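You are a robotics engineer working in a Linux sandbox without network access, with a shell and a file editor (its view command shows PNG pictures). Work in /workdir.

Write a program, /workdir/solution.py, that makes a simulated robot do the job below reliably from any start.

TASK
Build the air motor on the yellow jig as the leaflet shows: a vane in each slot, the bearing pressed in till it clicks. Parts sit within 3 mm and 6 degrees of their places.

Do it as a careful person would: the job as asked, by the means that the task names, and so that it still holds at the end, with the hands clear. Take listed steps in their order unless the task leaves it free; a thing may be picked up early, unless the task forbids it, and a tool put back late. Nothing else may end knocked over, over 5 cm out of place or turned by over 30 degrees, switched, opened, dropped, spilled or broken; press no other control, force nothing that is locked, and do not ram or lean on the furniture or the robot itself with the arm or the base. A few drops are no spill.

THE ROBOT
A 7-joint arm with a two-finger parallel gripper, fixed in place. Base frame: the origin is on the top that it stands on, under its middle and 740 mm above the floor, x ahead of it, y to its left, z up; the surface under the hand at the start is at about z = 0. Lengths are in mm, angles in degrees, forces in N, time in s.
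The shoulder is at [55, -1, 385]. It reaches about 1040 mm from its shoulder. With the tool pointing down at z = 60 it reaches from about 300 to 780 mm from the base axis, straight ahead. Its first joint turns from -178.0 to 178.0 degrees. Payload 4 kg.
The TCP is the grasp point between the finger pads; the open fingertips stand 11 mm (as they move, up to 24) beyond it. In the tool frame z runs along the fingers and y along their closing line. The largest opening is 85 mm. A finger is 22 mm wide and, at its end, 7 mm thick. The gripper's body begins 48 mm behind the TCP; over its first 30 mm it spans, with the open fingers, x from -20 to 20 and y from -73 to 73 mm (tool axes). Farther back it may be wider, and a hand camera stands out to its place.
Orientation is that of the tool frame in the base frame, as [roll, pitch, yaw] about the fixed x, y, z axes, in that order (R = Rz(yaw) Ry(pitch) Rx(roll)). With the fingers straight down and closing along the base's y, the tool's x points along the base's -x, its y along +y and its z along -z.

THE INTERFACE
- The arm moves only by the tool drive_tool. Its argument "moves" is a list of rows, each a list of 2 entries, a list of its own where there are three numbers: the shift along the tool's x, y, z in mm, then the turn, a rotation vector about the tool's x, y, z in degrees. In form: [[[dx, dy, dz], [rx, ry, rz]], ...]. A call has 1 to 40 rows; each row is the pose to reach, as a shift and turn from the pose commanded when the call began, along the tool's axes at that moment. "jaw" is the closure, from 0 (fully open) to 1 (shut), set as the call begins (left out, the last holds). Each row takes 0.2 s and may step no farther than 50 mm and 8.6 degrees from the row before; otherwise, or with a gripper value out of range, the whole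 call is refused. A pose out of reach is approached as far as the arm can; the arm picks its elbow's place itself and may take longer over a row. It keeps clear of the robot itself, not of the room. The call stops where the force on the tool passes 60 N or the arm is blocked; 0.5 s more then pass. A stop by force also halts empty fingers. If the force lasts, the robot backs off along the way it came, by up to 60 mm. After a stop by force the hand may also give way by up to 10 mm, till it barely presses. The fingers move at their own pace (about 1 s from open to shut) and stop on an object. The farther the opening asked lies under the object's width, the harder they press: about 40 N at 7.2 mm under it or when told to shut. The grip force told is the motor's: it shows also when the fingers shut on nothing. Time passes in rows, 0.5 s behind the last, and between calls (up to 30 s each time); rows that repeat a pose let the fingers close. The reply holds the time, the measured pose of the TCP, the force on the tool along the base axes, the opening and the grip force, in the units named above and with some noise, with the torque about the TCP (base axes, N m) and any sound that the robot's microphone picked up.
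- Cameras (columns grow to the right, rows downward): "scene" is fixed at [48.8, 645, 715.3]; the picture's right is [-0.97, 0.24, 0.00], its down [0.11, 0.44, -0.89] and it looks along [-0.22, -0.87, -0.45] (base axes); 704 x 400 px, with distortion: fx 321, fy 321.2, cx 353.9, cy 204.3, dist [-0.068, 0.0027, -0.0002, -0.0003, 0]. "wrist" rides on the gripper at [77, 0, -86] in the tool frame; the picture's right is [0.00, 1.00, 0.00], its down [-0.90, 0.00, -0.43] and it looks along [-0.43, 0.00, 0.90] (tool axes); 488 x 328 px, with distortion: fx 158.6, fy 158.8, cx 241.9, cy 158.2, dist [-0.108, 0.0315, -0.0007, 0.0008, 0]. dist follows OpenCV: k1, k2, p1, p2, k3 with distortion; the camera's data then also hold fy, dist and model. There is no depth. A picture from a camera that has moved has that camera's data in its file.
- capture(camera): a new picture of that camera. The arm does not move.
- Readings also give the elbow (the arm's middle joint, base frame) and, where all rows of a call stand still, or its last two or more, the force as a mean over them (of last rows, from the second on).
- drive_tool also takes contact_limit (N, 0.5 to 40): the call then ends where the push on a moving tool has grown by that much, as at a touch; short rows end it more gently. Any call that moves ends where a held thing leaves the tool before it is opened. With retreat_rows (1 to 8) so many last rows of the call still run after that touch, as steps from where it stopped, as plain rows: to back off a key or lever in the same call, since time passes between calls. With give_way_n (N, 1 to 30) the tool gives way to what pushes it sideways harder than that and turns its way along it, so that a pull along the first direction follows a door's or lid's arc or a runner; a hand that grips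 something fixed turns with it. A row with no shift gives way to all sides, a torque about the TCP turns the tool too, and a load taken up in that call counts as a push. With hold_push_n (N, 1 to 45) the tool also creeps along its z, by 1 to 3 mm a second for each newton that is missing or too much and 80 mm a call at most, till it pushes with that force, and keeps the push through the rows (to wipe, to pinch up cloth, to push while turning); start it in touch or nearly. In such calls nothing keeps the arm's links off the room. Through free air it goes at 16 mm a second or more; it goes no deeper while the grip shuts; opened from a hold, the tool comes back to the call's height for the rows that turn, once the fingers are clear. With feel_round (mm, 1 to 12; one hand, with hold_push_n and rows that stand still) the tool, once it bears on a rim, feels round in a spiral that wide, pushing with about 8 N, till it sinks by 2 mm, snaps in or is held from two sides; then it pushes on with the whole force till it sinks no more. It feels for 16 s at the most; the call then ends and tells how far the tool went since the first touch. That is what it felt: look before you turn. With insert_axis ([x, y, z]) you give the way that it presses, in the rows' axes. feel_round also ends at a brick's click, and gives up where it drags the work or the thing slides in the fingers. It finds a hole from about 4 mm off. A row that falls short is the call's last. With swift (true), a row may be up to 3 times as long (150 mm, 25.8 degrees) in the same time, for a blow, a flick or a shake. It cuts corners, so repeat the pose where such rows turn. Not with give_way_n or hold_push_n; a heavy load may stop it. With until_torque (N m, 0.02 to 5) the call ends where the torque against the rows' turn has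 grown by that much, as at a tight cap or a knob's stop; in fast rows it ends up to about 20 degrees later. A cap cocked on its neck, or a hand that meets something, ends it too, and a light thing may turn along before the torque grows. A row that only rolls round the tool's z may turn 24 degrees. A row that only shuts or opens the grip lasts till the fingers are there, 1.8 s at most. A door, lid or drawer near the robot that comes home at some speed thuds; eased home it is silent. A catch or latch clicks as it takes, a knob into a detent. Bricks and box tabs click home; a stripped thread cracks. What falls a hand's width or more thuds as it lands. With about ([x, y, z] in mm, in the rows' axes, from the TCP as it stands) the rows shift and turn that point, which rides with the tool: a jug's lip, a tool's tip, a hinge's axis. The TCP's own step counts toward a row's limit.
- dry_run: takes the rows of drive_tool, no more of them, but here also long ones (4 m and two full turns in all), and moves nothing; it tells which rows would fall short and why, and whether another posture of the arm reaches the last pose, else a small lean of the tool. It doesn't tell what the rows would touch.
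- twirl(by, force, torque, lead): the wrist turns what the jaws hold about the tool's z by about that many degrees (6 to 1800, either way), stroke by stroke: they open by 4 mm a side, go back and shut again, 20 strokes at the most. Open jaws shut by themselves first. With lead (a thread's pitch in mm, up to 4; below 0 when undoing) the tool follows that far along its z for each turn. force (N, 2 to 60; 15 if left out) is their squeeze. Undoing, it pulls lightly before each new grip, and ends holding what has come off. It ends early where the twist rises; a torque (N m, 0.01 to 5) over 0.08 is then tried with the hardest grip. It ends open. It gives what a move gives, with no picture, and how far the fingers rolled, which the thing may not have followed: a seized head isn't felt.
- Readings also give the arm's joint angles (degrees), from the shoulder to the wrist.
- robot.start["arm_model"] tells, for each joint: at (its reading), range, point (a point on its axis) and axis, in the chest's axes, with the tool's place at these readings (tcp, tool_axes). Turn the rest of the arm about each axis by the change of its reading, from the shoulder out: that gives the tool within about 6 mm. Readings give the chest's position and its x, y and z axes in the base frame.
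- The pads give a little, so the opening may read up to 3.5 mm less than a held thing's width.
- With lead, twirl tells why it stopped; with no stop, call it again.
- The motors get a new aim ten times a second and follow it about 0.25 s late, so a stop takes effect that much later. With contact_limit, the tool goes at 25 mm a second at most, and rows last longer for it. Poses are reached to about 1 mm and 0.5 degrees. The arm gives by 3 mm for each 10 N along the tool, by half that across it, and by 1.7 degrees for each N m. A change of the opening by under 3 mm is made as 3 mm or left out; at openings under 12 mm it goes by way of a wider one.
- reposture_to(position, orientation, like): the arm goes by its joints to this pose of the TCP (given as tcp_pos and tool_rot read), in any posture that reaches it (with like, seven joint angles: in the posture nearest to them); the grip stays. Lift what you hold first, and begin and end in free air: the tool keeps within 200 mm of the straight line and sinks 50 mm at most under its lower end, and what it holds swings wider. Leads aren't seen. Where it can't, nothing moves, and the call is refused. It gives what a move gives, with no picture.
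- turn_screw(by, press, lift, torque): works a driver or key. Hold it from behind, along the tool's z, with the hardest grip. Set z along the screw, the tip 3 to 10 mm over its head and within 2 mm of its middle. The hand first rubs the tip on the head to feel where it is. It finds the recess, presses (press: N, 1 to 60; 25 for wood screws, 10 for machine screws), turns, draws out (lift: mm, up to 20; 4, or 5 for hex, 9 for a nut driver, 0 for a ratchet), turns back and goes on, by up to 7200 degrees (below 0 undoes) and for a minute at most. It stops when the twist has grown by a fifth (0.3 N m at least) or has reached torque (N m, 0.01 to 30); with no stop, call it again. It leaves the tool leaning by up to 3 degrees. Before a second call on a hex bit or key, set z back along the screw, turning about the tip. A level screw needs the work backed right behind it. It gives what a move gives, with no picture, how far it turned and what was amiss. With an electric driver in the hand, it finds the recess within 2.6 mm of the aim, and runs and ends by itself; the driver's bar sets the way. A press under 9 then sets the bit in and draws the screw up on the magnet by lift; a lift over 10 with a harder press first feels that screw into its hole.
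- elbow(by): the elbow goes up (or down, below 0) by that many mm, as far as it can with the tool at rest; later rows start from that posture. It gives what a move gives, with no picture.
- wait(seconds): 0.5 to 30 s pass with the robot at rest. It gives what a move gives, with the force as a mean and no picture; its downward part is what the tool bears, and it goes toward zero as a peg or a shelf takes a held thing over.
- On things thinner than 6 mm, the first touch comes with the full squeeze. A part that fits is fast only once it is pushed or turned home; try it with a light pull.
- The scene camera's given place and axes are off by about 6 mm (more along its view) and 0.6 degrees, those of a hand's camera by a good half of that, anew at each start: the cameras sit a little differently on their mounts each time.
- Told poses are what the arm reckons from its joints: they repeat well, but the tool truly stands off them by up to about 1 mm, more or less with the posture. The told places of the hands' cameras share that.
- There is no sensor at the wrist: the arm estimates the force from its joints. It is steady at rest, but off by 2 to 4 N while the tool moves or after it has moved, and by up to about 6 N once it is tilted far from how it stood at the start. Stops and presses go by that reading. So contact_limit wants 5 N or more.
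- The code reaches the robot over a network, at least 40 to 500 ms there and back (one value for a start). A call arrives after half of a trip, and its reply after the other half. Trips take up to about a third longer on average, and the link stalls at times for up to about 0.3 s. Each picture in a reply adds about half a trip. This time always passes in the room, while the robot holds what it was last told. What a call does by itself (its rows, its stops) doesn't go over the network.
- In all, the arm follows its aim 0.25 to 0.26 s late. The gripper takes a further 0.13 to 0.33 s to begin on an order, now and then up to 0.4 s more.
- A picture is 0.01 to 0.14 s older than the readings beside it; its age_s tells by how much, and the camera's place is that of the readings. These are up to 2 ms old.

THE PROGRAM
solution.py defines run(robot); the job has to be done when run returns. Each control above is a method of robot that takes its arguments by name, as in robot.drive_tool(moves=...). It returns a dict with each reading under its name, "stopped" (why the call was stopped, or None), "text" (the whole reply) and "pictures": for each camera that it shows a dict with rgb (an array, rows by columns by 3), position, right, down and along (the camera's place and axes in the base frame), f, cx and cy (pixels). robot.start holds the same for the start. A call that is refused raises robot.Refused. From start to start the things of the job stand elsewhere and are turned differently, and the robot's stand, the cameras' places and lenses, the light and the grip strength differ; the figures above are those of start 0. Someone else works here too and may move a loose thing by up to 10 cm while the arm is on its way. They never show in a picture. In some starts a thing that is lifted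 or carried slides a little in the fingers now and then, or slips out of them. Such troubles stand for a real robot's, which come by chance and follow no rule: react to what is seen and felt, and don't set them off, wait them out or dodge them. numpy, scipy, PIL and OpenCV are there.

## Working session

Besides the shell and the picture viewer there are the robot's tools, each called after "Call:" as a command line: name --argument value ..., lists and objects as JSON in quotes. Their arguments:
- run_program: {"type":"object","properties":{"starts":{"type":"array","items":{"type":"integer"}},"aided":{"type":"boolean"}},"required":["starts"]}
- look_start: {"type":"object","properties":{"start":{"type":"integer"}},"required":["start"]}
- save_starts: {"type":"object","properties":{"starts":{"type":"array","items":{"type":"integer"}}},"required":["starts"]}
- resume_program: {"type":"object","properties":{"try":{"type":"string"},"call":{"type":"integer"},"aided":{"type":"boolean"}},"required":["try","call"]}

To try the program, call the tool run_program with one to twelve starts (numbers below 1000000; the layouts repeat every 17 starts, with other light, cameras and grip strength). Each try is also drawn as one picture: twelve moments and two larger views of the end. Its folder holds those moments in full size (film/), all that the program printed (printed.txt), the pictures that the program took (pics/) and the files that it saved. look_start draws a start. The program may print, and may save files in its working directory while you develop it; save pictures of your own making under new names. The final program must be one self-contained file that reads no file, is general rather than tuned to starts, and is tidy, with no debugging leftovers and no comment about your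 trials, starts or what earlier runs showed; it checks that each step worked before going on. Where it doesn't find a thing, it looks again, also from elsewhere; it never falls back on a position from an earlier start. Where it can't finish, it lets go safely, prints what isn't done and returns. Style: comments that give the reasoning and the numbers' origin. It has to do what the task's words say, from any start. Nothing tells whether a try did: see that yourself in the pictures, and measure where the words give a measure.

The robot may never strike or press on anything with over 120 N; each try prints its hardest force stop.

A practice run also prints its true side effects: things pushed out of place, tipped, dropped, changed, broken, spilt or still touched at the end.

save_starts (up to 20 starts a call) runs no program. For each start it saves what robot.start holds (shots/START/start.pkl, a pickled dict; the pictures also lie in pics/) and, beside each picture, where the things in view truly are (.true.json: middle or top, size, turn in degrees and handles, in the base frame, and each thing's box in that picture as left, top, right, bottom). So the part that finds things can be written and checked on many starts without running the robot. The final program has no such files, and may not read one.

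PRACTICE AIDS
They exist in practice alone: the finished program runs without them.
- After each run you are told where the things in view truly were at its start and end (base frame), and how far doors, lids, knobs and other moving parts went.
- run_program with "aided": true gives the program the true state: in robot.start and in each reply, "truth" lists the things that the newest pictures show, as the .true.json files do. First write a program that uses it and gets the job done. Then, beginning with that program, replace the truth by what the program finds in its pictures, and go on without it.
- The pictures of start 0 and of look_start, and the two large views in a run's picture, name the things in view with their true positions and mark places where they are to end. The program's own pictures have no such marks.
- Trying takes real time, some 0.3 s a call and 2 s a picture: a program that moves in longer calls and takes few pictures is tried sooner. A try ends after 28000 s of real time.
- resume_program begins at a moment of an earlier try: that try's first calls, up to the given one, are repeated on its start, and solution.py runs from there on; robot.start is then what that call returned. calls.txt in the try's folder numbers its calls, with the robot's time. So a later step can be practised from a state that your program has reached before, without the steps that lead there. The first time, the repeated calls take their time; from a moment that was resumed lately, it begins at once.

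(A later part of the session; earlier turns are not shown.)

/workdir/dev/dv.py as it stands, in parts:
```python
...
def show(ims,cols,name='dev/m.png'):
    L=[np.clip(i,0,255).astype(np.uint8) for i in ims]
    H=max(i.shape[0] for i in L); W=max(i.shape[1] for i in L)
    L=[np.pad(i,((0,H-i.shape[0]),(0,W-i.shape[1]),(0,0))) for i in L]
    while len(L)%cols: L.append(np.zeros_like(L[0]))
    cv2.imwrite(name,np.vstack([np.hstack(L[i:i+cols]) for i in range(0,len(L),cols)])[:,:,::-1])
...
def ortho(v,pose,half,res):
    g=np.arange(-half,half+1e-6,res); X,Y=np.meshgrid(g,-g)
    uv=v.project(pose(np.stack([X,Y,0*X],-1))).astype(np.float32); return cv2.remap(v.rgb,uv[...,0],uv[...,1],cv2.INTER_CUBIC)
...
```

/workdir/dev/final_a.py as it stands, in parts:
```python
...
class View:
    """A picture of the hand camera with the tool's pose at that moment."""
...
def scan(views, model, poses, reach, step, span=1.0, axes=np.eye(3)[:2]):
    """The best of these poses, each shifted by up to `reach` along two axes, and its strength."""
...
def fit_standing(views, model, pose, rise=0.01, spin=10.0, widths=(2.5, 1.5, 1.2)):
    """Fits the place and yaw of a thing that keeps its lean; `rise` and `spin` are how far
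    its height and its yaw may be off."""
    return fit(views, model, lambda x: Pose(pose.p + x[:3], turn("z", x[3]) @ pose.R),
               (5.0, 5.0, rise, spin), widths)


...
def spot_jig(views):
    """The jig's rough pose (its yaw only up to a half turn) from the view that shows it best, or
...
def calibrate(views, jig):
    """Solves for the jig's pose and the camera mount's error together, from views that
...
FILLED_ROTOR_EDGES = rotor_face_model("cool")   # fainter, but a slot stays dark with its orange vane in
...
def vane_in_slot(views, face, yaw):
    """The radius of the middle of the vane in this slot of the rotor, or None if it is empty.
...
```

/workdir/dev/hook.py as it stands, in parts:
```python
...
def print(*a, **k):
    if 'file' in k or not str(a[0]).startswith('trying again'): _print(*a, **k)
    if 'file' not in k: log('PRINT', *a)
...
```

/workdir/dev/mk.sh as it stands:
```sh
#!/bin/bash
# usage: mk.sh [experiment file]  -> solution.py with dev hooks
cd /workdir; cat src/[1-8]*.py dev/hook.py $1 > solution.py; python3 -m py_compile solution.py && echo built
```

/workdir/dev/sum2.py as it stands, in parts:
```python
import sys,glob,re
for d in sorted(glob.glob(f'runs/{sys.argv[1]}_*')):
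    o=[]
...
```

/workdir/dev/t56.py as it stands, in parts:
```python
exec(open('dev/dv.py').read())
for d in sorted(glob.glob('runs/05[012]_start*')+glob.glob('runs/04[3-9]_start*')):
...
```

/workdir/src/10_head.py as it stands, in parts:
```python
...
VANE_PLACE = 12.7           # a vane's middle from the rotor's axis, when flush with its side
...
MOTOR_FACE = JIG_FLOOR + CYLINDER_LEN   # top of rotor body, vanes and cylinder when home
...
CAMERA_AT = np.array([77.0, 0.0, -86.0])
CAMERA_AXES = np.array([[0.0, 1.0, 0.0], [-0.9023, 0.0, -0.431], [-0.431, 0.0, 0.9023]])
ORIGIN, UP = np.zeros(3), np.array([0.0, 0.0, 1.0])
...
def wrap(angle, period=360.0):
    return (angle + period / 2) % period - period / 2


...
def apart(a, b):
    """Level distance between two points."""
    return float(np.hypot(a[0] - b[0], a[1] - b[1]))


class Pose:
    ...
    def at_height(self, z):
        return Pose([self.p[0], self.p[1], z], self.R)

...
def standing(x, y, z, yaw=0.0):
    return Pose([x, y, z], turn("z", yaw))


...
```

```bash
cd /workdir; ls runs/054_start96/pics | head -6; ls runs/054_start96/pics | wc -l; cat runs/054_start96/pics/$(ls runs/054_start96/pics | grep json | sed -n 5p); ls runs/054_start96
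```

```text
000_scene.json
000_scene.png
000_wrist.json
000_wrist.png
002_wrist.json
002_wrist.png
164
{"position": [448.7, 34.0, 235.4], "right": [-0.9961, -0.0885, 0.0027], "down": [-0.0788, 0.9004, 0.4278], "along": [-0.0403, 0.4259, -0.9038], "f": 158.6, "cx": 241.9, "cy": 158.2, "fy": 158.8, "dist": [-0.108, 0.0315, -0.0007, 0.0008, 0], "model": "radial", "age_s": 0.032}calls.txt
film
film.png
pics
printed.txt
solution.py
```

```bash
cd /workdir; cat > dev/check.py <<'E'
exec(open('dev/dv.py').read())
from multiprocessing import Pool
def load(f,mount):
    j=json.load(open(f)); j['rgb']=cv2.imread(f[:-4]+'png')[:,:,::-1]
    R=Rotation.from_matrix(np.array([j['right'],j['down'],j['along']]).T@CAMERA_AXES).as_matrix()
    return View(j,np.array(j['position'])-R@CAMERA_AT,85.,mount)
def one(d):
    F=sorted(glob.glob(d+'/pics/*_wrist.json'))
    V=[load(f,np.zeros(6)) for f in F[1:9]]
    J,mount,share=calibrate(V,spot_jig(V))
    V=[load(f,mount) for f in F[9:]]; face=J(MOTOR_FACE*UP); last=None
    for a,b in zip(V,V[1:]):
        if max(apart(v.tool.p,J.p) for v in (a,b))>70 or min(v.tool.p[2] for v in (a,b))<100: continue
        poses=[standing(*J(20*UP),J.yaw+k) for k in range(-12,13,4)]
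        seen,s=fit_standing([a,b],FILLED_ROTOR_EDGES,scan([a,b],FILLED_ROTOR_EDGES,poses,1.5,.75)[0])
        if s<.6: continue
        r=[vane_in_slot([a,b],(J(20*UP)+seen.p)/2+60*UP,seen.yaw+k) for k in range(0,360,60)]
        if all(r): last=(a,b,r,wrap(seen.yaw-J.yaw,60))
    if not last: return d[5:]+' no picture with six vanes',np.zeros((240,240,3))
    a,b,r,y=last
    im=ortho(b,J.at_height(MOTOR_FACE),30,.25).clip(0,255).astype(np.uint8)
    for k in range(0,360,60):
        q=standing(0,0,0,k)(np.array([[7.7,-1.5,0],[17.7,-1.5,0],[17.7,1.5,0],[7.7,1.5,0]]))
        cv2.polylines(im,[np.int32(np.c_[120+4*q[:,0],120-4*q[:,1]].round())],True,(0,255,0),1,cv2.LINE_AA)
    cv2.putText(im,d[9:],(4,14),0,.5,(255,255,0),1,cv2.LINE_AA)
    return '%s rotor %+.1f off '%(d[5:],y)+' '.join('%+.1f'%(x-VANE_PLACE) for x in r),im
with Pool(2) as P: R=P.map(one,sorted(glob.glob(f'runs/{sys.argv[1]}_*'),key=lambda d:int(d.split('start')[1])))
for t,_ in R: print(t)
show([im for _,im in R],4)
E
time python3 dev/check.py 054
```

```text
054_start91 rotor +0.1 off +0.2 -0.5 +0.2 +1.0 +0.2 +2.0
054_start92 rotor -0.3 off +0.2 -0.8 +1.0 -0.2 +0.2 +1.0
054_start93 rotor +0.4 off +1.5 +0.2 +0.2 +2.0 +0.8 +1.8
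054_start94 rotor -0.5 off +0.8 +0.8 +0.0 -0.2 +0.5 +1.0
054_start95 rotor +0.4 off +0.5 +0.2 +0.2 +0.0 +0.2 +1.0
054_start96 rotor +0.2 off +0.0 +0.2 +1.0 +2.2 +0.2 +0.5
054_start97 rotor +0.4 off +2.0 +0.5 -0.8 +0.0 +0.5 +1.2
054_start98 rotor +0.7 off +0.0 +0.5 +0.2 +0.5 +0.2 +0.2
054_start99 rotor -0.2 off +0.0 -0.8 -0.8 -0.2 +0.5 +0.5
054_start100 rotor -0.7 off +0.0 -0.2 +0.5 -0.2 -0.2 +0.2
054_start101 rotor +0.1 off +0.0 -0.8 -0.8 +1.0 +0.5 +0.5
054_start102 rotor +0.9 off +0.5 +0.8 -0.8 +0.0 +1.2 +1.0
real	0m43.477s
user	0m54.838s
sys	0m2.820s
```

View /workdir/dev/m.png

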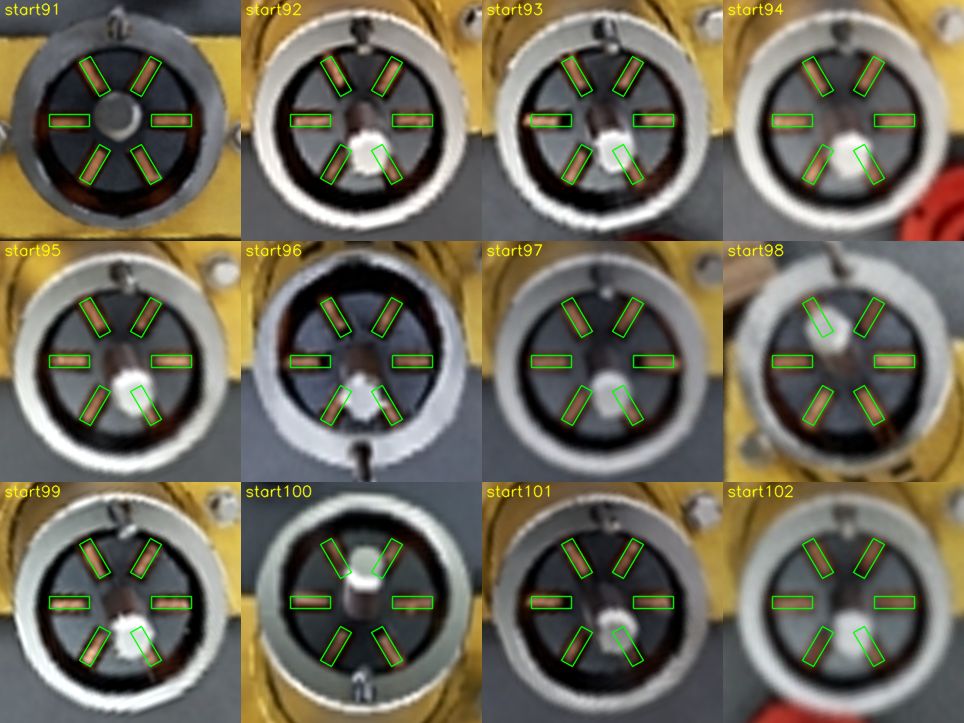

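```bash
cd /workdir; dev/mk.sh
```

```text
built
```

Call:
run_program --starts '[96,99]' --aided true

```text
start 96: the program ran to its end; ended at 521 s after 222 calls; force stops 0; side effects: none; picture: runs/055_start96/film.png
truly, at the start (base frame, mm): slotted rotor middle [451.0, 175.0, 38.0], turned 68.0 degrees; motor cylinder middle [291.0, -107.0, 19.0], turned -58.0 degrees; fibre vane middle [590.0, -10.0, 25.0], turned 90.0 degrees; fibre vane middle [626.0, -10.0, 25.0], turned 90.0 degrees; fibre vane middle [662.0, -10.0, 25.0], turned 90.0 degrees; fibre vane middle [698.0, -10.0, 25.0], turned 90.0 degrees; fibre vane middle [734.0, -10.0, 25.0], turned 90.0 degrees; fibre vane middle [770.0, -10.0, 25.0], turned 90.0 degrees; end plate middle [792.0, 176.0, 8.0], turned -160.0 degrees; rotor bearing middle [668.0, -120.0, 4.0], turned 109.0 degrees; vane rack middle [680.0, -10.0, 10.0], turned 0.0 degrees
truly, at the end (base frame, mm): slotted rotor middle [450.0, 40.0, 58.0], turned 121.0 degrees; motor cylinder middle [450.0, 40.0, 61.0], turned 1.0 degrees; end plate middle [450.0, 40.0, 88.0], turned 1.0 degrees; rotor bearing middle [450.0, 40.0, 92.0], turned 109.0 degrees; rotor block middle [250.0, 100.0, 15.0], turned 0.0 degrees; vane rack middle [680.0, -10.0, 10.0], turned 0.0 degrees; leaflet middle [501.0, 369.0, 133.0], turned 4.0 degrees
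All parts are in, and the bearing has clicked.

start 99: the program ran to its end; ended at 579 s after 259 calls; force stops 0; side effects: none; picture: runs/055_start99/film.png
truly, at the start (base frame, mm): slotted rotor middle [571.0, -203.0, 38.0], turned -47.0 degrees; motor cylinder middle [478.0, -27.0, 19.0], turned 165.0 degrees; fibre vane middle [378.0, -304.0, 25.0], turned 19.0 degrees; fibre vane middle [390.0, -338.0, 25.0], turned 19.0 degrees; fibre vane middle [401.0, -372.0, 25.0], turned 19.0 degrees; fibre vane middle [413.0, -406.0, 25.0], turned 19.0 degrees; fibre vane middle [425.0, -440.0, 25.0], turned 19.0 degrees; fibre vane middle [437.0, -474.0, 25.0], turned 19.0 degrees; end plate middle [725.0, -509.0, 8.0], turned 166.0 degrees; rotor bearing middle [679.0, -372.0, 4.0], turned 90.0 degrees; rotor block middle [354.0, 0.0, 15.0], turned -45.0 degrees; leaflet middle [649.0, 75.0, 133.0], turned -39.0 degrees; vane rack middle [407.0, -389.0, 10.0], turned -71.0 degrees
truly, at the end (base frame, mm): slotted rotor middle [453.0, -184.0, 58.0], turned 15.0 degrees; motor cylinder middle [453.0, -184.0, 61.0], turned -45.0 degrees; end plate middle [452.0, -184.0, 88.0], turned -44.0 degrees; rotor bearing middle [452.0, -184.0, 92.0], turned 106.0 degrees; rotor block middle [354.0, 0.0, 15.0], turned -45.0 degrees; vane rack middle [407.0, -389.0, 10.0], turned -71.0 degrees; leaflet middle [649.0, 75.0, 133.0], turned -39.0 degrees
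All parts are in, and the bearing has clicked.
```

```bash
cd /workdir; grep -v 'vane\|rack\|tap \|motor \|turn[e ]' runs/055_start96/log.txt | grep -v 'shut 3\.\|shut 10\.\|push' | cut -c1-210 | head -90; echo; tail -42 runs/055_start99/log.txt | grep -v push | cut -c1-210
```

```text
[8] jig [449.9  39.4   0. ] 0.1 mount [ 0.6  1.3 -1.8 -0.3 -0.1 -0.2] share 0.94
[18] measure rotor [450.8 174.9  38. ] 7.4 share 0.75  | true-est [0.2 0.1 0. ] yaw 1 tilt 0 [0.75, 0.75, 0.48]
[18] route rotor w 35.4 56 to [449.9  39.4  20. ] [(-2, 0), (69, 0)]
[18] take: left -1.0 err [-0.3  0.1 -1. ] F [-0.9, -0.6, 0.6]
[18]   shut 36.0
[19] set_in rotor 0.0 left 0.1 err [ 0.  -0.4] F [-1.4, -0.7, -2.1]
[21] measure rotor [449.7  39.2  58. ] 0.7 share 0.82  | true-est [ 0.3  0.8 -0. ] yaw -1 tilt 0 [0.82, 0.82, 0.56]
[23] measure cylinder [ 291.  -107.5   19. ] -58.5 share 0.99  | true-est [ 0.   0.5 -0. ] yaw 1 tilt 0 [0.99, 0.99, 0.99]
[23] route cylinder w 54 74 to [449.9  39.4  42. ] [(11, -10), (39, -10)]
[23] take: left 0.3 err [ 0.  -0.   0.3] F [0.6, -1.4, 0.2]
[23]   shut 54.0
[24] set_in cylinder 0.0 left 0.0 err [-0.6 -0.4] F [-2.4, -1.0, -2.3]
[26] measure cylinder [450.4  39.9  61.8] 2.2 share 0.94  | true-est [-0.4  0.1 -0.8] yaw -1 tilt 0 [0.94, 0.94, 0.87]
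[30] take: left -0.5 err [ 0.   0.  -0.5] F [-1.4, -1.5, -0.4]
[34] take: left -0.5 err [ 0.3  0.3 -0.5] F [-0.7, -0.1, 0.4]
[38] take: left -0.1 err [ 0.3  0.  -0.1] F [-0.3, -0.2, 0.4]
[42] take: left -0.7 err [ 0.3 -0.5 -0.7] F [-1.4, -0.8, 0.2]
[46] take: left -0.5 err [ 0.5 -0.4 -0.5] F [-1.4, -1.0, -0.2]
[50] take: left -0.5 err [ 0.4 -0.6 -0.5] F [-2.3, 0.4, 0.4]
[54] measure end plate [792.2 174.5   7.5] -160.9 share 0.96  | true-est [-0.2  1.5  0.5] yaw 1 tilt 0 [0.96, 0.96, 0.4]
[54] route end plate w 32.8 46 to [449.9  39.4  80. ] [(-55, 20), (115, 20)]
[54] take: left -0.5 err [ 0.2 -0.2 -0.5] F [-0.4, 1.4, 1.4]
[54]   shut 32.8
[55] set_in end plate 0.0 left 1.8 err [0.1 0.2] F [-1.6, -1.7, -0.4]
[55]   elbow [-15.7, 39.8, -13.0, 105.2, -10.6, 47.8, 132.9] [-0.3  0.2 -0.1]
[57] measure end plate [449.5  39.8  88.2] -1.8 share 0.84  | true-est [ 0.5  0.2 -0.2] yaw 5 tilt 0 [0.82, 0.84, 0.65]
[59] measure bearing [ 667.7 -120.8    4. ] 27.5 share 1.00  | true-est [ 0.3  0.8 -0. ] yaw -8 tilt 0 [1.0, 1.0, 0.71]
[59] route bearing w 26 40 to [449.9  39.4  92.5] [(9, 0), (-6, 0)]
[59] take: left -0.5 err [ 0.1  0.1 -0.5] F [-0.4, -0.7, 0.5]
[59]   shut 26.0
[60] set_in bearing 0.0 left 0.4 err [-0.4  0.5] F [-0.7, 0.0, 1.7]
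[62] measure bearing [450.4  39.5  93. ] 15.6 share 0.99  | true-est [-0.4  0.5 -0. ] yaw 3 tilt 0 [0.98, 0.99, 0.6]
[62] press: touch 1.6 err [ 0.2 -0.5]
[62]   HEARD snap t 517.4
[62] PRINT All parts are in, and the bearing has clicked.

[46] route vane w 10.0 22 to [ 448. -196.   71.] [(-20, 0), (12, 0)]
[46] take: left -0.9 err [-0.2  0.3 -0.9] F [-0.5, -0.1, 1.5]
[46]   shut 10.1
[46] tap (0.0, 0.0) z 71 left -0.7 F [-0.2 -0.6  0.2]
[48] motor [ 0.5 -0.6] yaw -0.2 share 0.65 litter 0 ['59:12.9', '119:12.9', '179:12.4', '299:13.2', '359:12.7'] | V 0:12.0 58:12.6 114:13.3 176:12.7 305:13.6
[50] measure rack [ 406.4 -388.8    0. ] 109.2 share 0.99
[50] route vane w 10.0 22 to [ 439. -187.   71.] [(-19, 0), (-49, 0)]
[50] take: left -0.8 err [-0.5 -0.1 -0.8] F [0.6, -1.1, -0.2]
[50]   shut 10.1
[50] tap (0.0, 0.0) z 71 left -0.9 F [-0.1  0.   0.2]
[52] motor [ 0.5 -0.4] yaw -0.1 share 0.64 litter 0 ['59:12.4', '119:12.7', '179:12.7', '239:12.2', '299:13.4', '359:12.7'] | V 0:12.0 58:12.6 114:13.3 176:12.7 242:13.3 305:13.6
[54] measure end plate [ 723.2 -509.     7.5] 165.5 share 0.91  | true-est [ 1.8 -0.   0.5] yaw 0 tilt 0 [0.91, 0.91, 0.91]
[54] route end plate w 32.8 46 to [ 451.3 -183.4   80. ] [(-22, 30), (116, 30)]
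[54] take: left -0.6 err [-0.2 -0.6 -0.6] F [0.2, 0.4, -0.6]
[54]   shut 0.0
[54] PRINT trying again: the fingers didn't shut on the end plate
[56] measure end plate [ 737.1 -527.6   44.9] 80.8 share 0.27 tilt 34 roll 28 | true-est [ 22.9 -21.4 -36.9] yaw 86 tilt 0 [0.11, 0.1, 0.1, 0.23, 0.27, 0.17, 0.09]
[64] survey {'end plate': [0.85, 0.43], 'bearing': [0.73, 0.36], 'vane': [0.23, 0.19], 'rack': [0.81, 0.38], 'block': [0.84, 0.55]}
[66] measure end plate [ 758.2 -549.4    7.5] 167.0 share 0.86  | true-est [1.8 0.4 0.5] yaw -0 tilt 0 [0.86, 0.86, 0.86]
[66] route end plate w 32.8 46 to [ 451.3 -183.4   80. ] [(-20, 40), (116, 40)]
[66] take: left -1.3 err [ 0.3 -0.5 -1.3] F [0.6, 1.1, -1.1]
[66]   shut 32.8
[67]   hold first share 0.82 shift [-0.2  0.2 -0.1] turn [-0.4 -0.   0.5] | true-est [1.7 0.3 0.5] yaw -0 tilt 0
[67] set_in end plate 0.0 left 1.0 err [ 0.4 -0.1] F [0.3, -1.3, 1.1]
[67]   elbow [-48.9, 54.3, -7.0, 83.0, -22.9, 73.6, 146.6] [-0.1  0.   0.1]
[69] measure end plate [ 451.1 -183.5   88.1] -45.3 share 0.89  | true-est [ 0.9  0.5 -0.1] yaw 1 tilt 0 [0.89, 0.89, 0.41]
[69]   elbow [-21.0, 35.7, 6.0, 108.0, -6.0, 36.6, -84.3] [-0.1  0.4 -0.4]
[71] measure bearing [ 678.5 -372.     4. ] 29.1 share 0.99  | true-est [ 0.5 -0.  -0. ] yaw 1 tilt 0 [0.99, 0.62, 0.63]
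[71] route bearing w 26 40 to [ 451.3 -183.4   92.5] [(0, 10), (10, 10)]
[71] take: left -0.7 err [-0.6 -0.3 -0.7] F [0.2, 0.2, 1.0]
[71]   shut 26.1
[72]   hold first share 0.91 shift [-0.3 -0.1 -0. ] turn [ 0. -0. -0.] | true-est [ 0.8 -0.5 -0. ] yaw 1 tilt 0
[72] set_in bearing 0.0 left 1.4 err [-0.3 -0.2] F [-0.4, -1.1, -0.6]
[74] measure bearing [ 451.3 -183.5   93. ] 28.5 share 1.00  | true-est [ 0.7 -0.5 -0. ] yaw -13 tilt 0 [1.0, 1.0, 0.65]
[74] press: touch 1.0 err [0.3 0.2]
[74]   HEARD snap t 576.1
[74] PRINT All parts are in, and the bearing has clicked.
```

```bash
cd /workdir && cat dev/final.sh && bash dev/final.sh; md5sum solution.py dev/final_a.py; wc solution.py
```

```text
#!/bin/bash
# final build: no dev lines, no hook
cd /workdir; cat src/[1-8]*.py | grep -v '# dev$' > solution.py; python3 -m py_compile solution.py && echo built final; grep -n 'log(\|truth\|# dev' solution.py
built final
221:        usual = np.abs(np.log((colours + 1) / (np.median(colours, 0) + 1))).max(1).argsort()
a448407bee61d836a12c944508ee64d9  solution.py
a448407bee61d836a12c944508ee64d9  dev/final_a.py
  1980  12914 100049 solution.py
```

```bash
cd /workdir && sed -n 1,560p solution.py
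```

```text
"""Builds the air motor on the yellow jig, in the leaflet's order: rotor, cylinder,
six vanes, end plate, bearing.

Everything is found with the hand camera. Its mount is off by several millimetres,
so it is first calibrated on the jig. Parts are then measured by fitting their edges,
on the bench and again in the fingers, and each one is felt into place.
Lengths are in mm, angles in degrees, forces in N.
"""
from collections import namedtuple
from contextlib import suppress
from dataclasses import dataclass
from functools import lru_cache

import cv2
import numpy as np
from scipy import ndimage
from scipy.spatial.transform import Rotation

# The jig, measured by touch and from close pictures. Its x runs along the base plate,
# its y to the back of the bench; the dowel pin stands in front, on the label's side.
JIG_HALF = (65.3, 42.2)
JIG_BASE_TOP = 8.0
JIG_FLOOR = 42.0            # the grey plate that the motor stands on
JIG_RIM_TOP, JIG_RIM_R = 47.0, 33.0
PIN_AT, PIN_TOP = 23.0, 92.0

# The parts, from close pictures. Each has its origin in the middle of its underside,
# z up and, if it has a dowel hole, that hole at y = -PIN_AT like the jig's pin.
ROTOR_R, PINION_LEN, ROTOR_FACE, ROTOR_LEN = 17.7, 22.0, 60.0, 76.0
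SLOT_WIDTH, SHAFT_R, PINION_R = 4.0, 5.0, 6.3
SHAFT_MIDDLE = (ROTOR_FACE + ROTOR_LEN) / 2
CYLINDER_R, CYLINDER_LEN, BORE_R, BORE_SHIFT = 27.0, 38.0, 21.0, 2.4
PLATE_R, BOSS_R, PLATE_FLANGE, PLATE_LEN = 27.0, 16.4, 7.0, 15.0
BEARING_R, BEARING_LEN = 13.0, 8.0
VANE_WIDTH, VANE_THICK, VANE_LEN = 10.0, 3.0, 38.0
VANE_PLACE = 12.7           # a vane's middle from the rotor's axis, when flush with its side
RACK_HALF, RACK_TOP, RACK_PITCH, RACK_FLOOR = (110.0, 20.0), 19.0, 36.0, 6.0
BLOCK_HALF, BLOCK_TOP = (40.0, 35.0), 29.0      # a wooden block that the job doesn't need
MOTOR_FACE = JIG_FLOOR + CYLINDER_LEN   # top of rotor body, vanes and cylinder when home

# The robot, from its description and its arm model.
STAND_R = 125.0             # its round foot, from pictures
JAW_SPAN = 85.0
FINGER_HALF = 11.0
CAMERA_AT = np.array([77.0, 0.0, -86.0])
CAMERA_AXES = np.array([[0.0, 1.0, 0.0], [-0.9023, 0.0, -0.431], [-0.431, 0.0, 0.9023]])

ORIGIN, UP = np.zeros(3), np.array([0.0, 0.0, 1.0])


class Stuck(Exception):
    """The job can't go on; the message says what was seen or felt."""


class Trouble(Stuck):
    """A step did not work out, but may be tried again."""


class Missed(Trouble):
    """The fingers didn't get hold of a part."""


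# ---------------------------------------------------------------- geometry

def turn(axis, angle):
    return Rotation.from_euler(axis, angle, degrees=True).as_matrix()


def rotation(vector):
    return Rotation.from_rotvec(vector, degrees=True).as_matrix()


def rotation_vector(matrix):
    return Rotation.from_matrix(matrix).as_rotvec(degrees=True)


def wrap(angle, period=360.0):
    return (angle + period / 2) % period - period / 2


def towards(angle):
    """Level unit vector(s) at a compass angle about z."""
    a = np.radians(angle)
    return np.stack([np.cos(a), np.sin(a), np.zeros_like(a)], -1)


def bearing_of(vector):
    return float(np.degrees(np.arctan2(vector[1], vector[0])))


def apart(a, b):
    """Level distance between two points."""
    return float(np.hypot(a[0] - b[0], a[1] - b[1]))


class Pose:
    """A place p and axes R; `a @ b` chains poses, `a(points)` maps points."""

    def __init__(self, p=(0.0, 0.0, 0.0), R=np.eye(3)):
        self.p, self.R = np.array(p, float), R

    def __matmul__(self, other):
        return Pose(self.p + self.R @ other.p, self.R @ other.R)

    def __call__(self, points):
        return np.asarray(points, float) @ self.R.T + self.p

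    def inverse(self):
        return Pose(-self.R.T @ self.p, self.R.T)

    def shifted(self, by):
        return Pose(self.p + by, self.R)

    def at_height(self, z):
        return Pose([self.p[0], self.p[1], z], self.R)

    def swung(self, vector, pivot):
        """Turned by a rotation vector in the base axes, about one of its own points."""
        return Pose(self(pivot), rotation(vector) @ self.R) @ Pose(-pivot)

    @property
    def yaw(self):
        return bearing_of(self.R[:, 0])


def differ(a, b, shift, angle):
    """Whether two poses are more than this shift or this angle apart."""
    return np.linalg.norm(a.p - b.p) > shift or np.linalg.norm(rotation_vector(a.R.T @ b.R)) > angle


def standing(x, y, z, yaw=0.0):
    return Pose([x, y, z], turn("z", yaw))


def lying(point, along, direction, roll, pitch=0.0):
    """A part on its side, its top end pointing in that compass direction. The point is
    on its axis, `along` from its underside."""
    axes = turn("z", direction) @ turn("y", 90.0 - pitch) @ turn("z", roll)
    return Pose(point - along * axes[:, 2], axes)


def is_upright(pose):
    return pose.R[2, 2] > 0.999


def is_lying(pose):
    return abs(pose.R[2, 2]) < 0.5


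def is_overturned(pose):
    return pose.R[2, 2] < -0.5


def hand(p, heading, tilt=0.0):
    """The tool pointing down, its camera looking towards `heading`. A positive tilt,
    about the closing line, leans the wrist that way and brings the camera over the TCP."""
    return Pose(p, turn("z", heading) @ turn("y", tilt) @ np.diag([-1.0, 1.0, -1.0]))


def heading_and_tilt(pose):
    heading = bearing_of(pose.R[:, 1]) - 90.0
    fingers = pose.R[:, 2]
    return heading, float(np.degrees(np.arctan2(-fingers @ towards(heading), -fingers[2])))


def tip_reach(opening):
    """How far the fingertips stand beyond the TCP. They swing on 57 mm links;
    the curve matches touches on the bench at five openings to 0.2 mm."""
    swing = np.arcsin((opening / 2 - 5.4) / 57.15)
    return 24.3 - 57.15 * (1 - np.cos(swing)) * 0.975


def hand_boxes(opening):
    """The gripper as boxes (low corner, high corner) in the tool frame: its body, and on
    each side the fingertip, the finger, its knuckle and the outer link that bulges above it."""
    half, tip = opening / 2, tip_reach(opening)
    boxes = [((-20, -40, -78), (20, 40, -48)), ((-38, -42, -110), (38, 42, -72))]
    for low, high in (((-FINGER_HALF, half, tip - 10), (FINGER_HALF, half + 7, tip)),
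                      ((-FINGER_HALF, half, tip - 38), (FINGER_HALF, half + 14, tip - 10)),
                      ((-18, half, -60), (18, half + 32, tip - 36)),
                      ((-12, half, -100), (12, 66 + half / 5, -42))):
        boxes.append((low, high))
        boxes.append(((low[0], -high[1], low[2]), (high[0], -low[1], high[2])))
    return boxes


def corners(low, high):
    return np.array([[x, y, z] for x in (low[0], high[0]) for y in (low[1], high[1])
                     for z in (low[2], high[2])], float)


# ---------------------------------------------------------------- pictures

def channels_of(colours):
    r, g, b = np.moveaxis(colours, -1, 0)
    return {"r": r, "b": b, "grey": (r + g + b) / 3,
            "yellow": np.minimum(r, g) - b, "red": r - g, "rust": r - 1.5 * g + 0.5 * b,
            "warm": r - b, "cool": 1.5 * b - r}


class View:
    """A picture of the hand camera with the tool's pose at that moment."""

    def __init__(self, picture, tcp, opening, mount):
        axes = np.array([picture["right"], picture["down"], picture["along"]], float)
        # The camera's axes are told with more decimals than the tool's angles.
        self.tool = Pose(tcp, Rotation.from_matrix(axes.T @ CAMERA_AXES).as_matrix())
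        self.opening = opening
        self.focal = np.array([picture["f"], picture["fy"]], float)
        self.centre = np.array([picture["cx"], picture["cy"]], float)
        self.dist = np.array(picture["dist"], float)
        self.rgb = picture["rgb"].astype(np.float32)
        self.set_mount(mount)
        # Most of what lies straight under the camera is bench. Scaling each colour to make
        # that a grey of 100 takes out the exposure and the colour cast.
        eye = self.camera().p
        grid = np.linspace(-0.8, 0.8, 40) * eye[2]
        pixels = self.project([[eye[0] + x, eye[1] + y, 0.0] for x in grid for y in grid])
        columns, rows = np.int32(pixels[self.shows(pixels)]).T
        colours = self.rgb[rows, columns]
        usual = np.abs(np.log((colours + 1) / (np.median(colours, 0) + 1))).max(1).argsort()
        bench = np.median(colours[usual[:len(usual) // 2]], 0)
        self.colours = np.float32(self.rgb * (100.0 / np.maximum(bench, 20.0)))
        self.channels = channels_of(self.colours)

    def set_mount(self, mount):
        """Takes the mount's error (shift and turn in the tool frame) into account
        and works out which pixels the gripper hides."""
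        self.mount = np.array(mount, float)
        self.clear = np.ones(self.rgb.shape[:2], np.uint8)
        self.clear[:3] = self.clear[-3:] = self.clear[:, :3] = self.clear[:, -3:] = 0
        for low, high in hand_boxes(self.opening):
            self.ignore(self.tool(corners(low, high)))

    def ignore(self, points):
        """Strikes out the pixels of what lies between these points."""
        pixels = self.project(points).clip(-2000, 2000)
        cv2.fillConvexPoly(self.clear, cv2.convexHull(np.int32(pixels.round())), 0)

    def camera(self, mount=None):
        mount = self.mount if mount is None else mount
        return self.tool @ Pose(CAMERA_AT + mount[:3], rotation(mount[3:]) @ CAMERA_AXES.T)

    def project(self, points, mount=None):
        camera = self.camera(mount)
        q = (np.asarray(points, float) - camera.p) @ camera.R
        # Points behind the camera are sent far outside the picture.
        depth = np.maximum(q[..., 2], 0.2 * np.hypot(q[..., 0], q[..., 1]) + 1e-6)
        x, y = q[..., 0] / depth, q[..., 1] / depth
        k1, k2, p1, p2, k3 = self.dist
        r2 = x * x + y * y
        radial = 1 + r2 * (k1 + r2 * (k2 + r2 * k3))
        return np.stack([x * radial + 2 * p1 * x * y + p2 * (r2 + 2 * x * x),
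                         y * radial + 2 * p2 * x * y + p1 * (r2 + 2 * y * y)],
                        -1) * self.focal + self.centre

    def on_level(self, pixels, z):
        """The points at height z that these pixels show."""
        matrix = np.array([[self.focal[0], 0, self.centre[0]],
                           [0, self.focal[1], self.centre[1]], [0, 0, 1]])
        flat = cv2.undistortPointsIter(np.asarray(pixels, float).reshape(-1, 1, 2), matrix,
                                       self.dist, None, None, (3, 40, 1e-8)).reshape(-1, 2)
        camera = self.camera()
        rays = np.c_[flat, np.ones(len(flat))] @ camera.R.T
        return camera.p + rays * ((z - camera.p[2]) / np.minimum(rays[:, 2], -1e-3))[:, None]

    def sample(self, channel, pixels, order=1):
        return ndimage.map_coordinates(self.channels[channel], [pixels[..., 1], pixels[..., 0]],
                                       order=order, mode="nearest")

    def shows(self, pixels):
        return ndimage.map_coordinates(self.clear, [pixels[..., 1], pixels[..., 0]], order=0) > 0

    def values(self, channel, points):
        """The channel at these points of the room; NaN where the picture doesn't show them."""
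        pixels = self.project(points)
        return np.where(self.shows(pixels), self.sample(channel, pixels), np.nan)


# An edge of a model: its points, the unit vectors across and along it, the channel it shows
# in, whether that channel rises (1) or falls (-1) across it or does either (0), and a rule
# `seen(points, across, eye)` for which points a camera at `eye` sees (all in the model's frame).
Edge = namedtuple("Edge", "points across along channel sign seen")
FEWEST_POINTS = 30      # a model that shows fewer edge points than this scores less


def always(points, across, eye):
    return np.ones(len(points), bool)


def overhead(points, across, eye):
    """The camera is at least 27 degrees over the face; seen flatter, its edges run together."""
    return eye[2] - points[:, 2] > 0.45 * np.linalg.norm(eye - points, axis=1)


def facing(points, across, eye):
    """The edge's outside is turned to the camera."""
    return ((eye - points) * across).sum(1) > 0


def turned_away(points, across, eye):
    return ~facing(points, across, eye)


def grazing(points, across, eye):
    """The line of sight touches a round side here, to within 3 degrees."""
    sight = (eye - points)[:, :2]
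    return np.abs((sight * across[:, :2]).sum(1)) < 0.053 * np.linalg.norm(sight, axis=1)


def outline(points, across, eye):
    """Of the two faces of a box that meet at the edge, the camera sees just one."""
    return np.where(across == 0, 1.0, across * (eye - points)).prod(1) < 0


def ring(radius, z, channel, sign, seen=always, centre=(0.0, 0.0)):
    count = int(np.clip(3 * radius, 14, 60))
    across = towards(np.arange(count) * 360.0 / count)
    return Edge(radius * across + [centre[0], centre[1], z], across, np.cross(UP, across),
                channel, sign, seen)


def line(start, end, across, count, channel, sign, seen=always):
    start, end = np.array(start, float), np.array(end, float)
    along = (end - start) / np.linalg.norm(end - start)
    return Edge(np.linspace(start, end, count), np.tile(np.array(across, float), (count, 1)),
                np.tile(along, (count, 1)), channel, sign, seen)


def joined(edges):
    """Edges of the same kind as one."""
    return Edge(*(np.vstack([edge[k] for edge in edges]) for k in range(3)), *edges[0][3:])


def flank(radius, low, high, channel, sign):
    """The two straight sides of an upright cylinder's outline."""
    return joined([line(radius * out + low * UP, radius * out + high * UP, out,
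                        int((high - low) / 3) + 2, channel, sign, grazing)
                   for out in towards(np.arange(0.0, 360.0, 6.0))])


def frame(half_x, half_y, z, channel, spacing, centre=(0.0, 0.0)):
    """The sides of a level rectangle that stands out in the channel."""
    half, sides = np.array([half_x, half_y, 0.0]), []
    for out in towards(np.arange(0.0, 360.0, 90.0)):
        middle, run = [centre[0], centre[1], z] + out * half, 0.75 * np.cross(UP, out) * half
        sides.append(line(middle - run, middle + run, out,
                          int(2 * np.linalg.norm(run) / spacing) + 1, channel, -1))
    return joined(sides)


def box(half_x, half_y, height, channel, spacing):
    """The outline of an upright box that stands out in the channel."""
    half, edges = np.array([half_x, half_y, height / 2]), []
    for along in np.eye(3):
        for s, t in ((1, 1), (1, -1), (-1, 1), (-1, -1)):
            out = s * np.roll(along, 1) + t * np.roll(along, 2)
            middle, run = (UP + out) * half, 0.75 * along * half
            edges.append(line(middle - run, middle + run, out,
                              int(2 * np.linalg.norm(run) / spacing) + 1, channel, -1, outline))
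    return joined(edges)


def edge_in_view(view, edge, pose):
    """An edge's pixels, their unit normals in the picture, and which of them can be seen."""
    pixels = view.project(pose(edge.points))
    along = view.project(pose(edge.points + 0.1 * edge.along)) - pixels
    across = view.project(pose(edge.points + 0.1 * edge.across)) - pixels
    normals = along[:, ::-1] * [1, -1] / (np.linalg.norm(along, axis=1, keepdims=True) + 1e-12)
    normals *= np.where((normals * across).sum(1) < 0, -1, 1)[:, None]
    eye = pose.inverse()(view.camera().p)
    seen = (edge.seen(edge.points, edge.across, eye)
            & view.shows(pixels + 1.5 * normals) & view.shows(pixels - 1.5 * normals))
    return pixels, normals, seen


def edge_strength(view, model, pose, shifts, span=1.0):
    """How well the model's edges show when it is moved by each of the shifts: the mean
    step over 2 * span pixels. The root keeps a few very strong steps from deciding."""
    total, count = np.zeros(len(shifts)), 0
    for edge in model:
        _, normals, seen = edge_in_view(view, edge, pose)
        pixels = view.project(pose(edge.points[seen])[None] + shifts[:, None])
        step = (view.sample(edge.channel, pixels + span * normals[seen])
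                - view.sample(edge.channel, pixels - span * normals[seen]))
        step = step * edge.sign if edge.sign else np.abs(step)
        total += (np.sign(step) * np.sqrt(np.abs(step)) * view.shows(pixels)).sum(1)
        count += seen.sum()
    return total / max(count, FEWEST_POINTS)


def scan(views, model, poses, reach, step, span=1.0, axes=np.eye(3)[:2]):
    """The best of these poses, each shifted by up to `reach` along two axes, and its strength."""
    offsets = np.arange(-reach, reach + step / 2, step)
    shifts = np.array([[u, v] for u in offsets for v in offsets]) @ axes
    best, best_strength = None, -np.inf
    for pose in poses:
        strength = np.mean([edge_strength(view, model, pose, shifts, span) for view in views], 0)
        if strength.max() > best_strength:
            best, best_strength = pose.shifted(shifts[strength.argmax()]), strength.max()
    return best, float(best_strength)


def find_edges(view, model, pose, width):
    """Looks for the steepest step within `width` pixels across each visible edge point.
    Gives the model points that found one, its place and normal, and how many were tried."""
    offsets = np.arange(-width - 0.5, width + 0.51, 0.25)
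    found, tried = [], 0
    for edge in model:
        pixels, normals, seen = edge_in_view(view, edge, pose)
        points, pixels, normals = edge.points[seen], pixels[seen], normals[seen]
        tried += len(points)
        profile = view.sample(edge.channel, pixels[:, None] + offsets[:, None] * normals[:, None])
        slope = profile[:, 4:] - profile[:, :-4]       # over one pixel
        slope = slope * edge.sign if edge.sign else np.abs(slope)
        peak = slope.argmax(1)
        top = slope.max(1, keepdims=True)
        # The middle of the peak's upper half is steadier than its very top.
        near = np.abs(np.arange(slope.shape[1]) - peak[:, None]) <= 4
        weight = np.maximum(slope - 0.6 * top, 0) * near + 1e-9
        offset = (weight * offsets[2:-2]).sum(1) / weight.sum(1)
        good = (peak > 0) & (peak < slope.shape[1] - 1) & (top[:, 0] > 4.0)    # above the grain
        found.append(np.c_[points, pixels + offset[:, None] * normals, normals][good])
    found = np.vstack(found)
    return found[:, :3], found[:, 3:5], found[:, 5:], tried


def solve(misses, start, prior, spread):
    """Robust Gauss-Newton: makes misses(x), in pixels, small while x stays within about
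    `spread` of `prior`. Edges are found to about 0.3 pixel; larger misses count less."""
    x, spread = np.array(start, float), np.array(spread, float)
    for _ in range(6):
        miss = misses(x)
        slopes = np.stack([(misses(x + 0.01 * unit) - miss) / 0.01 for unit in np.eye(len(x))], 1)
        weight = 1 / (0.4 ** 2 + miss ** 2)
        x -= np.linalg.solve((slopes.T * weight) @ slopes + np.diag(spread ** -2.0),
                             (slopes.T * weight) @ miss + (x - prior) / spread ** 2)
    return x


def fit(views, model, pose_of, spread, widths=(2.5, 1.5, 1.2)):
    """Fits pose_of(x), from x = 0, to the views' edges. Gives the pose and the share of
    the visible edge points that have a step within 0.7 pixel of them."""
    x = prior = np.zeros(len(spread))
    for width in widths:
        found = [find_edges(view, model, pose_of(x), width) for view in views]

        def misses(y):
            pose = pose_of(y)
            return np.concatenate([((view.project(pose(points)) - pixels) * normals).sum(1)
                                   for view, (points, pixels, normals, _) in zip(views, found)])
        x = solve(misses, x, prior, spread)
    tried = max(sum(f[3] for f in found), FEWEST_POINTS * len(views))
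    return pose_of(x), float((np.abs(misses(x)) < 0.7).sum() / tried)


def fit_standing(views, model, pose, rise=0.01, spin=10.0, widths=(2.5, 1.5, 1.2)):
    """Fits the place and yaw of a thing that keeps its lean; `rise` and `spin` are how far
    its height and its yaw may be off."""
    return fit(views, model, lambda x: Pose(pose.p + x[:3], turn("z", x[3]) @ pose.R),
               (5.0, 5.0, rise, spin), widths)


def fit_free(views, model, pose, pivot, shift=(5.0, 5.0, 5.0), swing=(10.0, 10.0, 10.0)):
    """Fits shifts along the thing's own axes, and turns about them at the height `pivot`."""
    lever = Pose(pivot * UP)
    return fit(views, model, lambda x: pose @ lever @ Pose(x[:3], rotation(x[3:])) @ lever.inverse(),
               np.r_[shift, swing])

# ---------------------------------------------------------------- the jig

def jig_model():
    """The jig's edges, at the places where close pictures from all sides put them."""
    def beside_cup(points, across, eye):
        seen = turned_away(points, across, eye)
        for z in (20.0, 33.0, JIG_RIM_TOP):
            sight = points + (eye - points) * (z - points[:, 2:]) / (eye[2] - points[:, 2:])
            seen &= np.hypot(sight[:, 0], sight[:, 1]) > JIG_RIM_R + 3
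        return seen

    def against_bench(points, across, eye):
        behind = points + (points - eye) * (points[:, 2:] - JIG_BASE_TOP) / (eye[2] - points[:, 2:])
        return turned_away(points, across, eye) & (np.abs(behind[:, :2]) > np.add(JIG_HALF, 3)).any(1)

    a, b = JIG_HALF
    z = JIG_BASE_TOP - 2.0      # the paint ends under a 2 mm bevel
    model = []
    for channel in ("yellow", "r"):
        for s in (-1, 1):
            model.append(line((s * a, -0.9 * b, z), (s * a, 0.9 * b, z), (s, 0, 0), 12, channel, -1, beside_cup))
            model.append(line((-0.9 * a, s * b, z), (0.9 * a, s * b, z), (0, s, 0), 18, channel, -1, beside_cup))
    return model + [ring(32.9, JIG_RIM_TOP, "r", -1, against_bench),
                    ring(27.6, JIG_RIM_TOP - 1.3, "yellow", 1, facing),
                    ring(26.7, JIG_FLOOR + 1.2, "b", -1, turned_away),
                    ring(6.8, JIG_FLOOR - 0.3, "b", 1)]


JIG = jig_model()


def blobs(mask, least):
    """The pixels (column, row) of each connected patch with at least so many of them."""
    labels, count = ndimage.label(mask, np.ones((3, 3)))
    patches = [np.argwhere(labels[box] == k + 1)[:, ::-1] + [box[1].start, box[0].start]
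               for k, box in enumerate(ndimage.find_objects(labels, count))]
    return [patch for patch in patches if len(patch) >= least]


def spot_jig(views):
    """The jig's rough pose (its yaw only up to a half turn) from the view that shows it best, or
    None. It scores about 8, other yellow things and the leaflet's drawings of it under 4."""
    best = None, 6.0
    for view in views:
        yellow = (view.channels["yellow"] > 0.4 * view.channels["r"]) & (view.channels["r"] > 90)
        for patch in blobs(yellow & (view.clear > 0), 60):
            points = view.on_level(patch, 20.0)
            middle = points.mean(0)
            if not 40 < np.ptp(points[:, :2], axis=0).max() < 260 or apart(middle, (0, 0)) > 900:
                continue
            poses = [standing(middle[0], middle[1], 0.0, yaw) for yaw in range(0, 180, 10)]
            pose, _ = scan([view], JIG, poses, 30.0, 5.0, span=2.0)
            poses = [standing(*pose.p, pose.yaw + d) for d in (-6, -3, 0, 3, 6)]
            best = max(best, scan([view], JIG, poses, 6.0, 1.5, span=1.5), key=lambda found: found[1])
    return best[0]


def calibrate(views, jig):
    """Solves for the jig's pose and the camera mount's error together, from views that
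    look at the jig from several sides. Gives both and the share of edge points that fit."""
    def pose_of(x):
        return standing(jig.p[0] + x[6], jig.p[1] + x[7], 0.0, jig.yaw + x[8])

    # Until the mount is known, each view needs its own fit to pick the right edges.
    poses = []
    for view in views:
        rough = [standing(jig.p[0], jig.p[1], z, jig.yaw) for z in (-8, -4, 0, 4, 8)]
        poses.append(fit_standing([view], JIG, scan([view], JIG, rough, 18.0, 1.5, 1.5)[0], rise=8.0)[0])
    x = np.r_[views[0].mount, 0.0, 0.0, 0.0]
    for width in (2.0, 1.5, 1.2):
        found = [find_edges(view, JIG, pose, width) for view, pose in zip(views, poses)]

        def misses(y):
            pose = pose_of(y)
            return np.concatenate([((view.project(pose(points), y[:6]) - pixels) * normals).sum(1)
                                   for view, (points, pixels, normals, _) in zip(views, found)])
        for _ in range(2):
            x = solve(misses, x, np.zeros(9), (6, 6, 6, 0.4, 0.4, 0.4, 30, 30, 10))
        for view in views:
            view.set_mount(x[:6])
        poses = [pose_of(x)] * len(views)
    return pose_of(x), x[:6], float((np.abs(misses(x)) < 0.7).sum() / sum(f[3] for f in found))


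def label_to_front(views, jig):
    """Settles the jig's half turn by its white label, which lies on the pin's side."""
    label = np.array([[x, y, JIG_BASE_TOP] for x in range(-18, 19, 3) for y in (-39.0, -36.5)])
    whiteness = []
    for half_turn in (0.0, 180.0):
        pose = standing(*jig.p, jig.yaw + half_turn)
        values = np.ravel([view.values("b", pose(label)) for view in views])
```

```bash
cd /workdir && for s in 94 95 96 99 101 102; do echo == $s; cat runs/054_start$s/printed.txt; ls runs/054_start$s | head; done
```

```text
== 94
trying again: the fingers didn't shut on the rotor
All parts are in, and the bearing has clicked.
calls.txt
film
film.png
pics
printed.txt
solution.py
== 95
trying again: the fingers didn't shut on the end plate
All parts are in, and the bearing has clicked.
calls.txt
film
film.png
pics
printed.txt
solution.py
== 96
trying again: the rotor doesn't go in
trying again: the bearing doesn't go in
All parts are in, and the bearing has clicked.
calls.txt
film
film.png
pics
printed.txt
solution.py
== 99
trying again: the fingers didn't shut on the bearing
trying again: the fingers didn't shut on the bearing
trying again: the fingers didn't shut on the bearing
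All parts are in, and the bearing has clicked.
calls.txt
film
film.png
pics
printed.txt
solution.py
== 101
trying again: stopped in row 8: the held thing left the tool; the commanded pose is now the measured one
All parts are in, and the bearing has clicked.
calls.txt
film
film.png
pics
printed.txt
solution.py
== 102
trying again: stopped in row 5: the held thing left the tool; the commanded pose is now the measured one
All parts are in, and the bearing has clicked.
calls.txt
film
film.png
pics
printed.txt
solution.py
```

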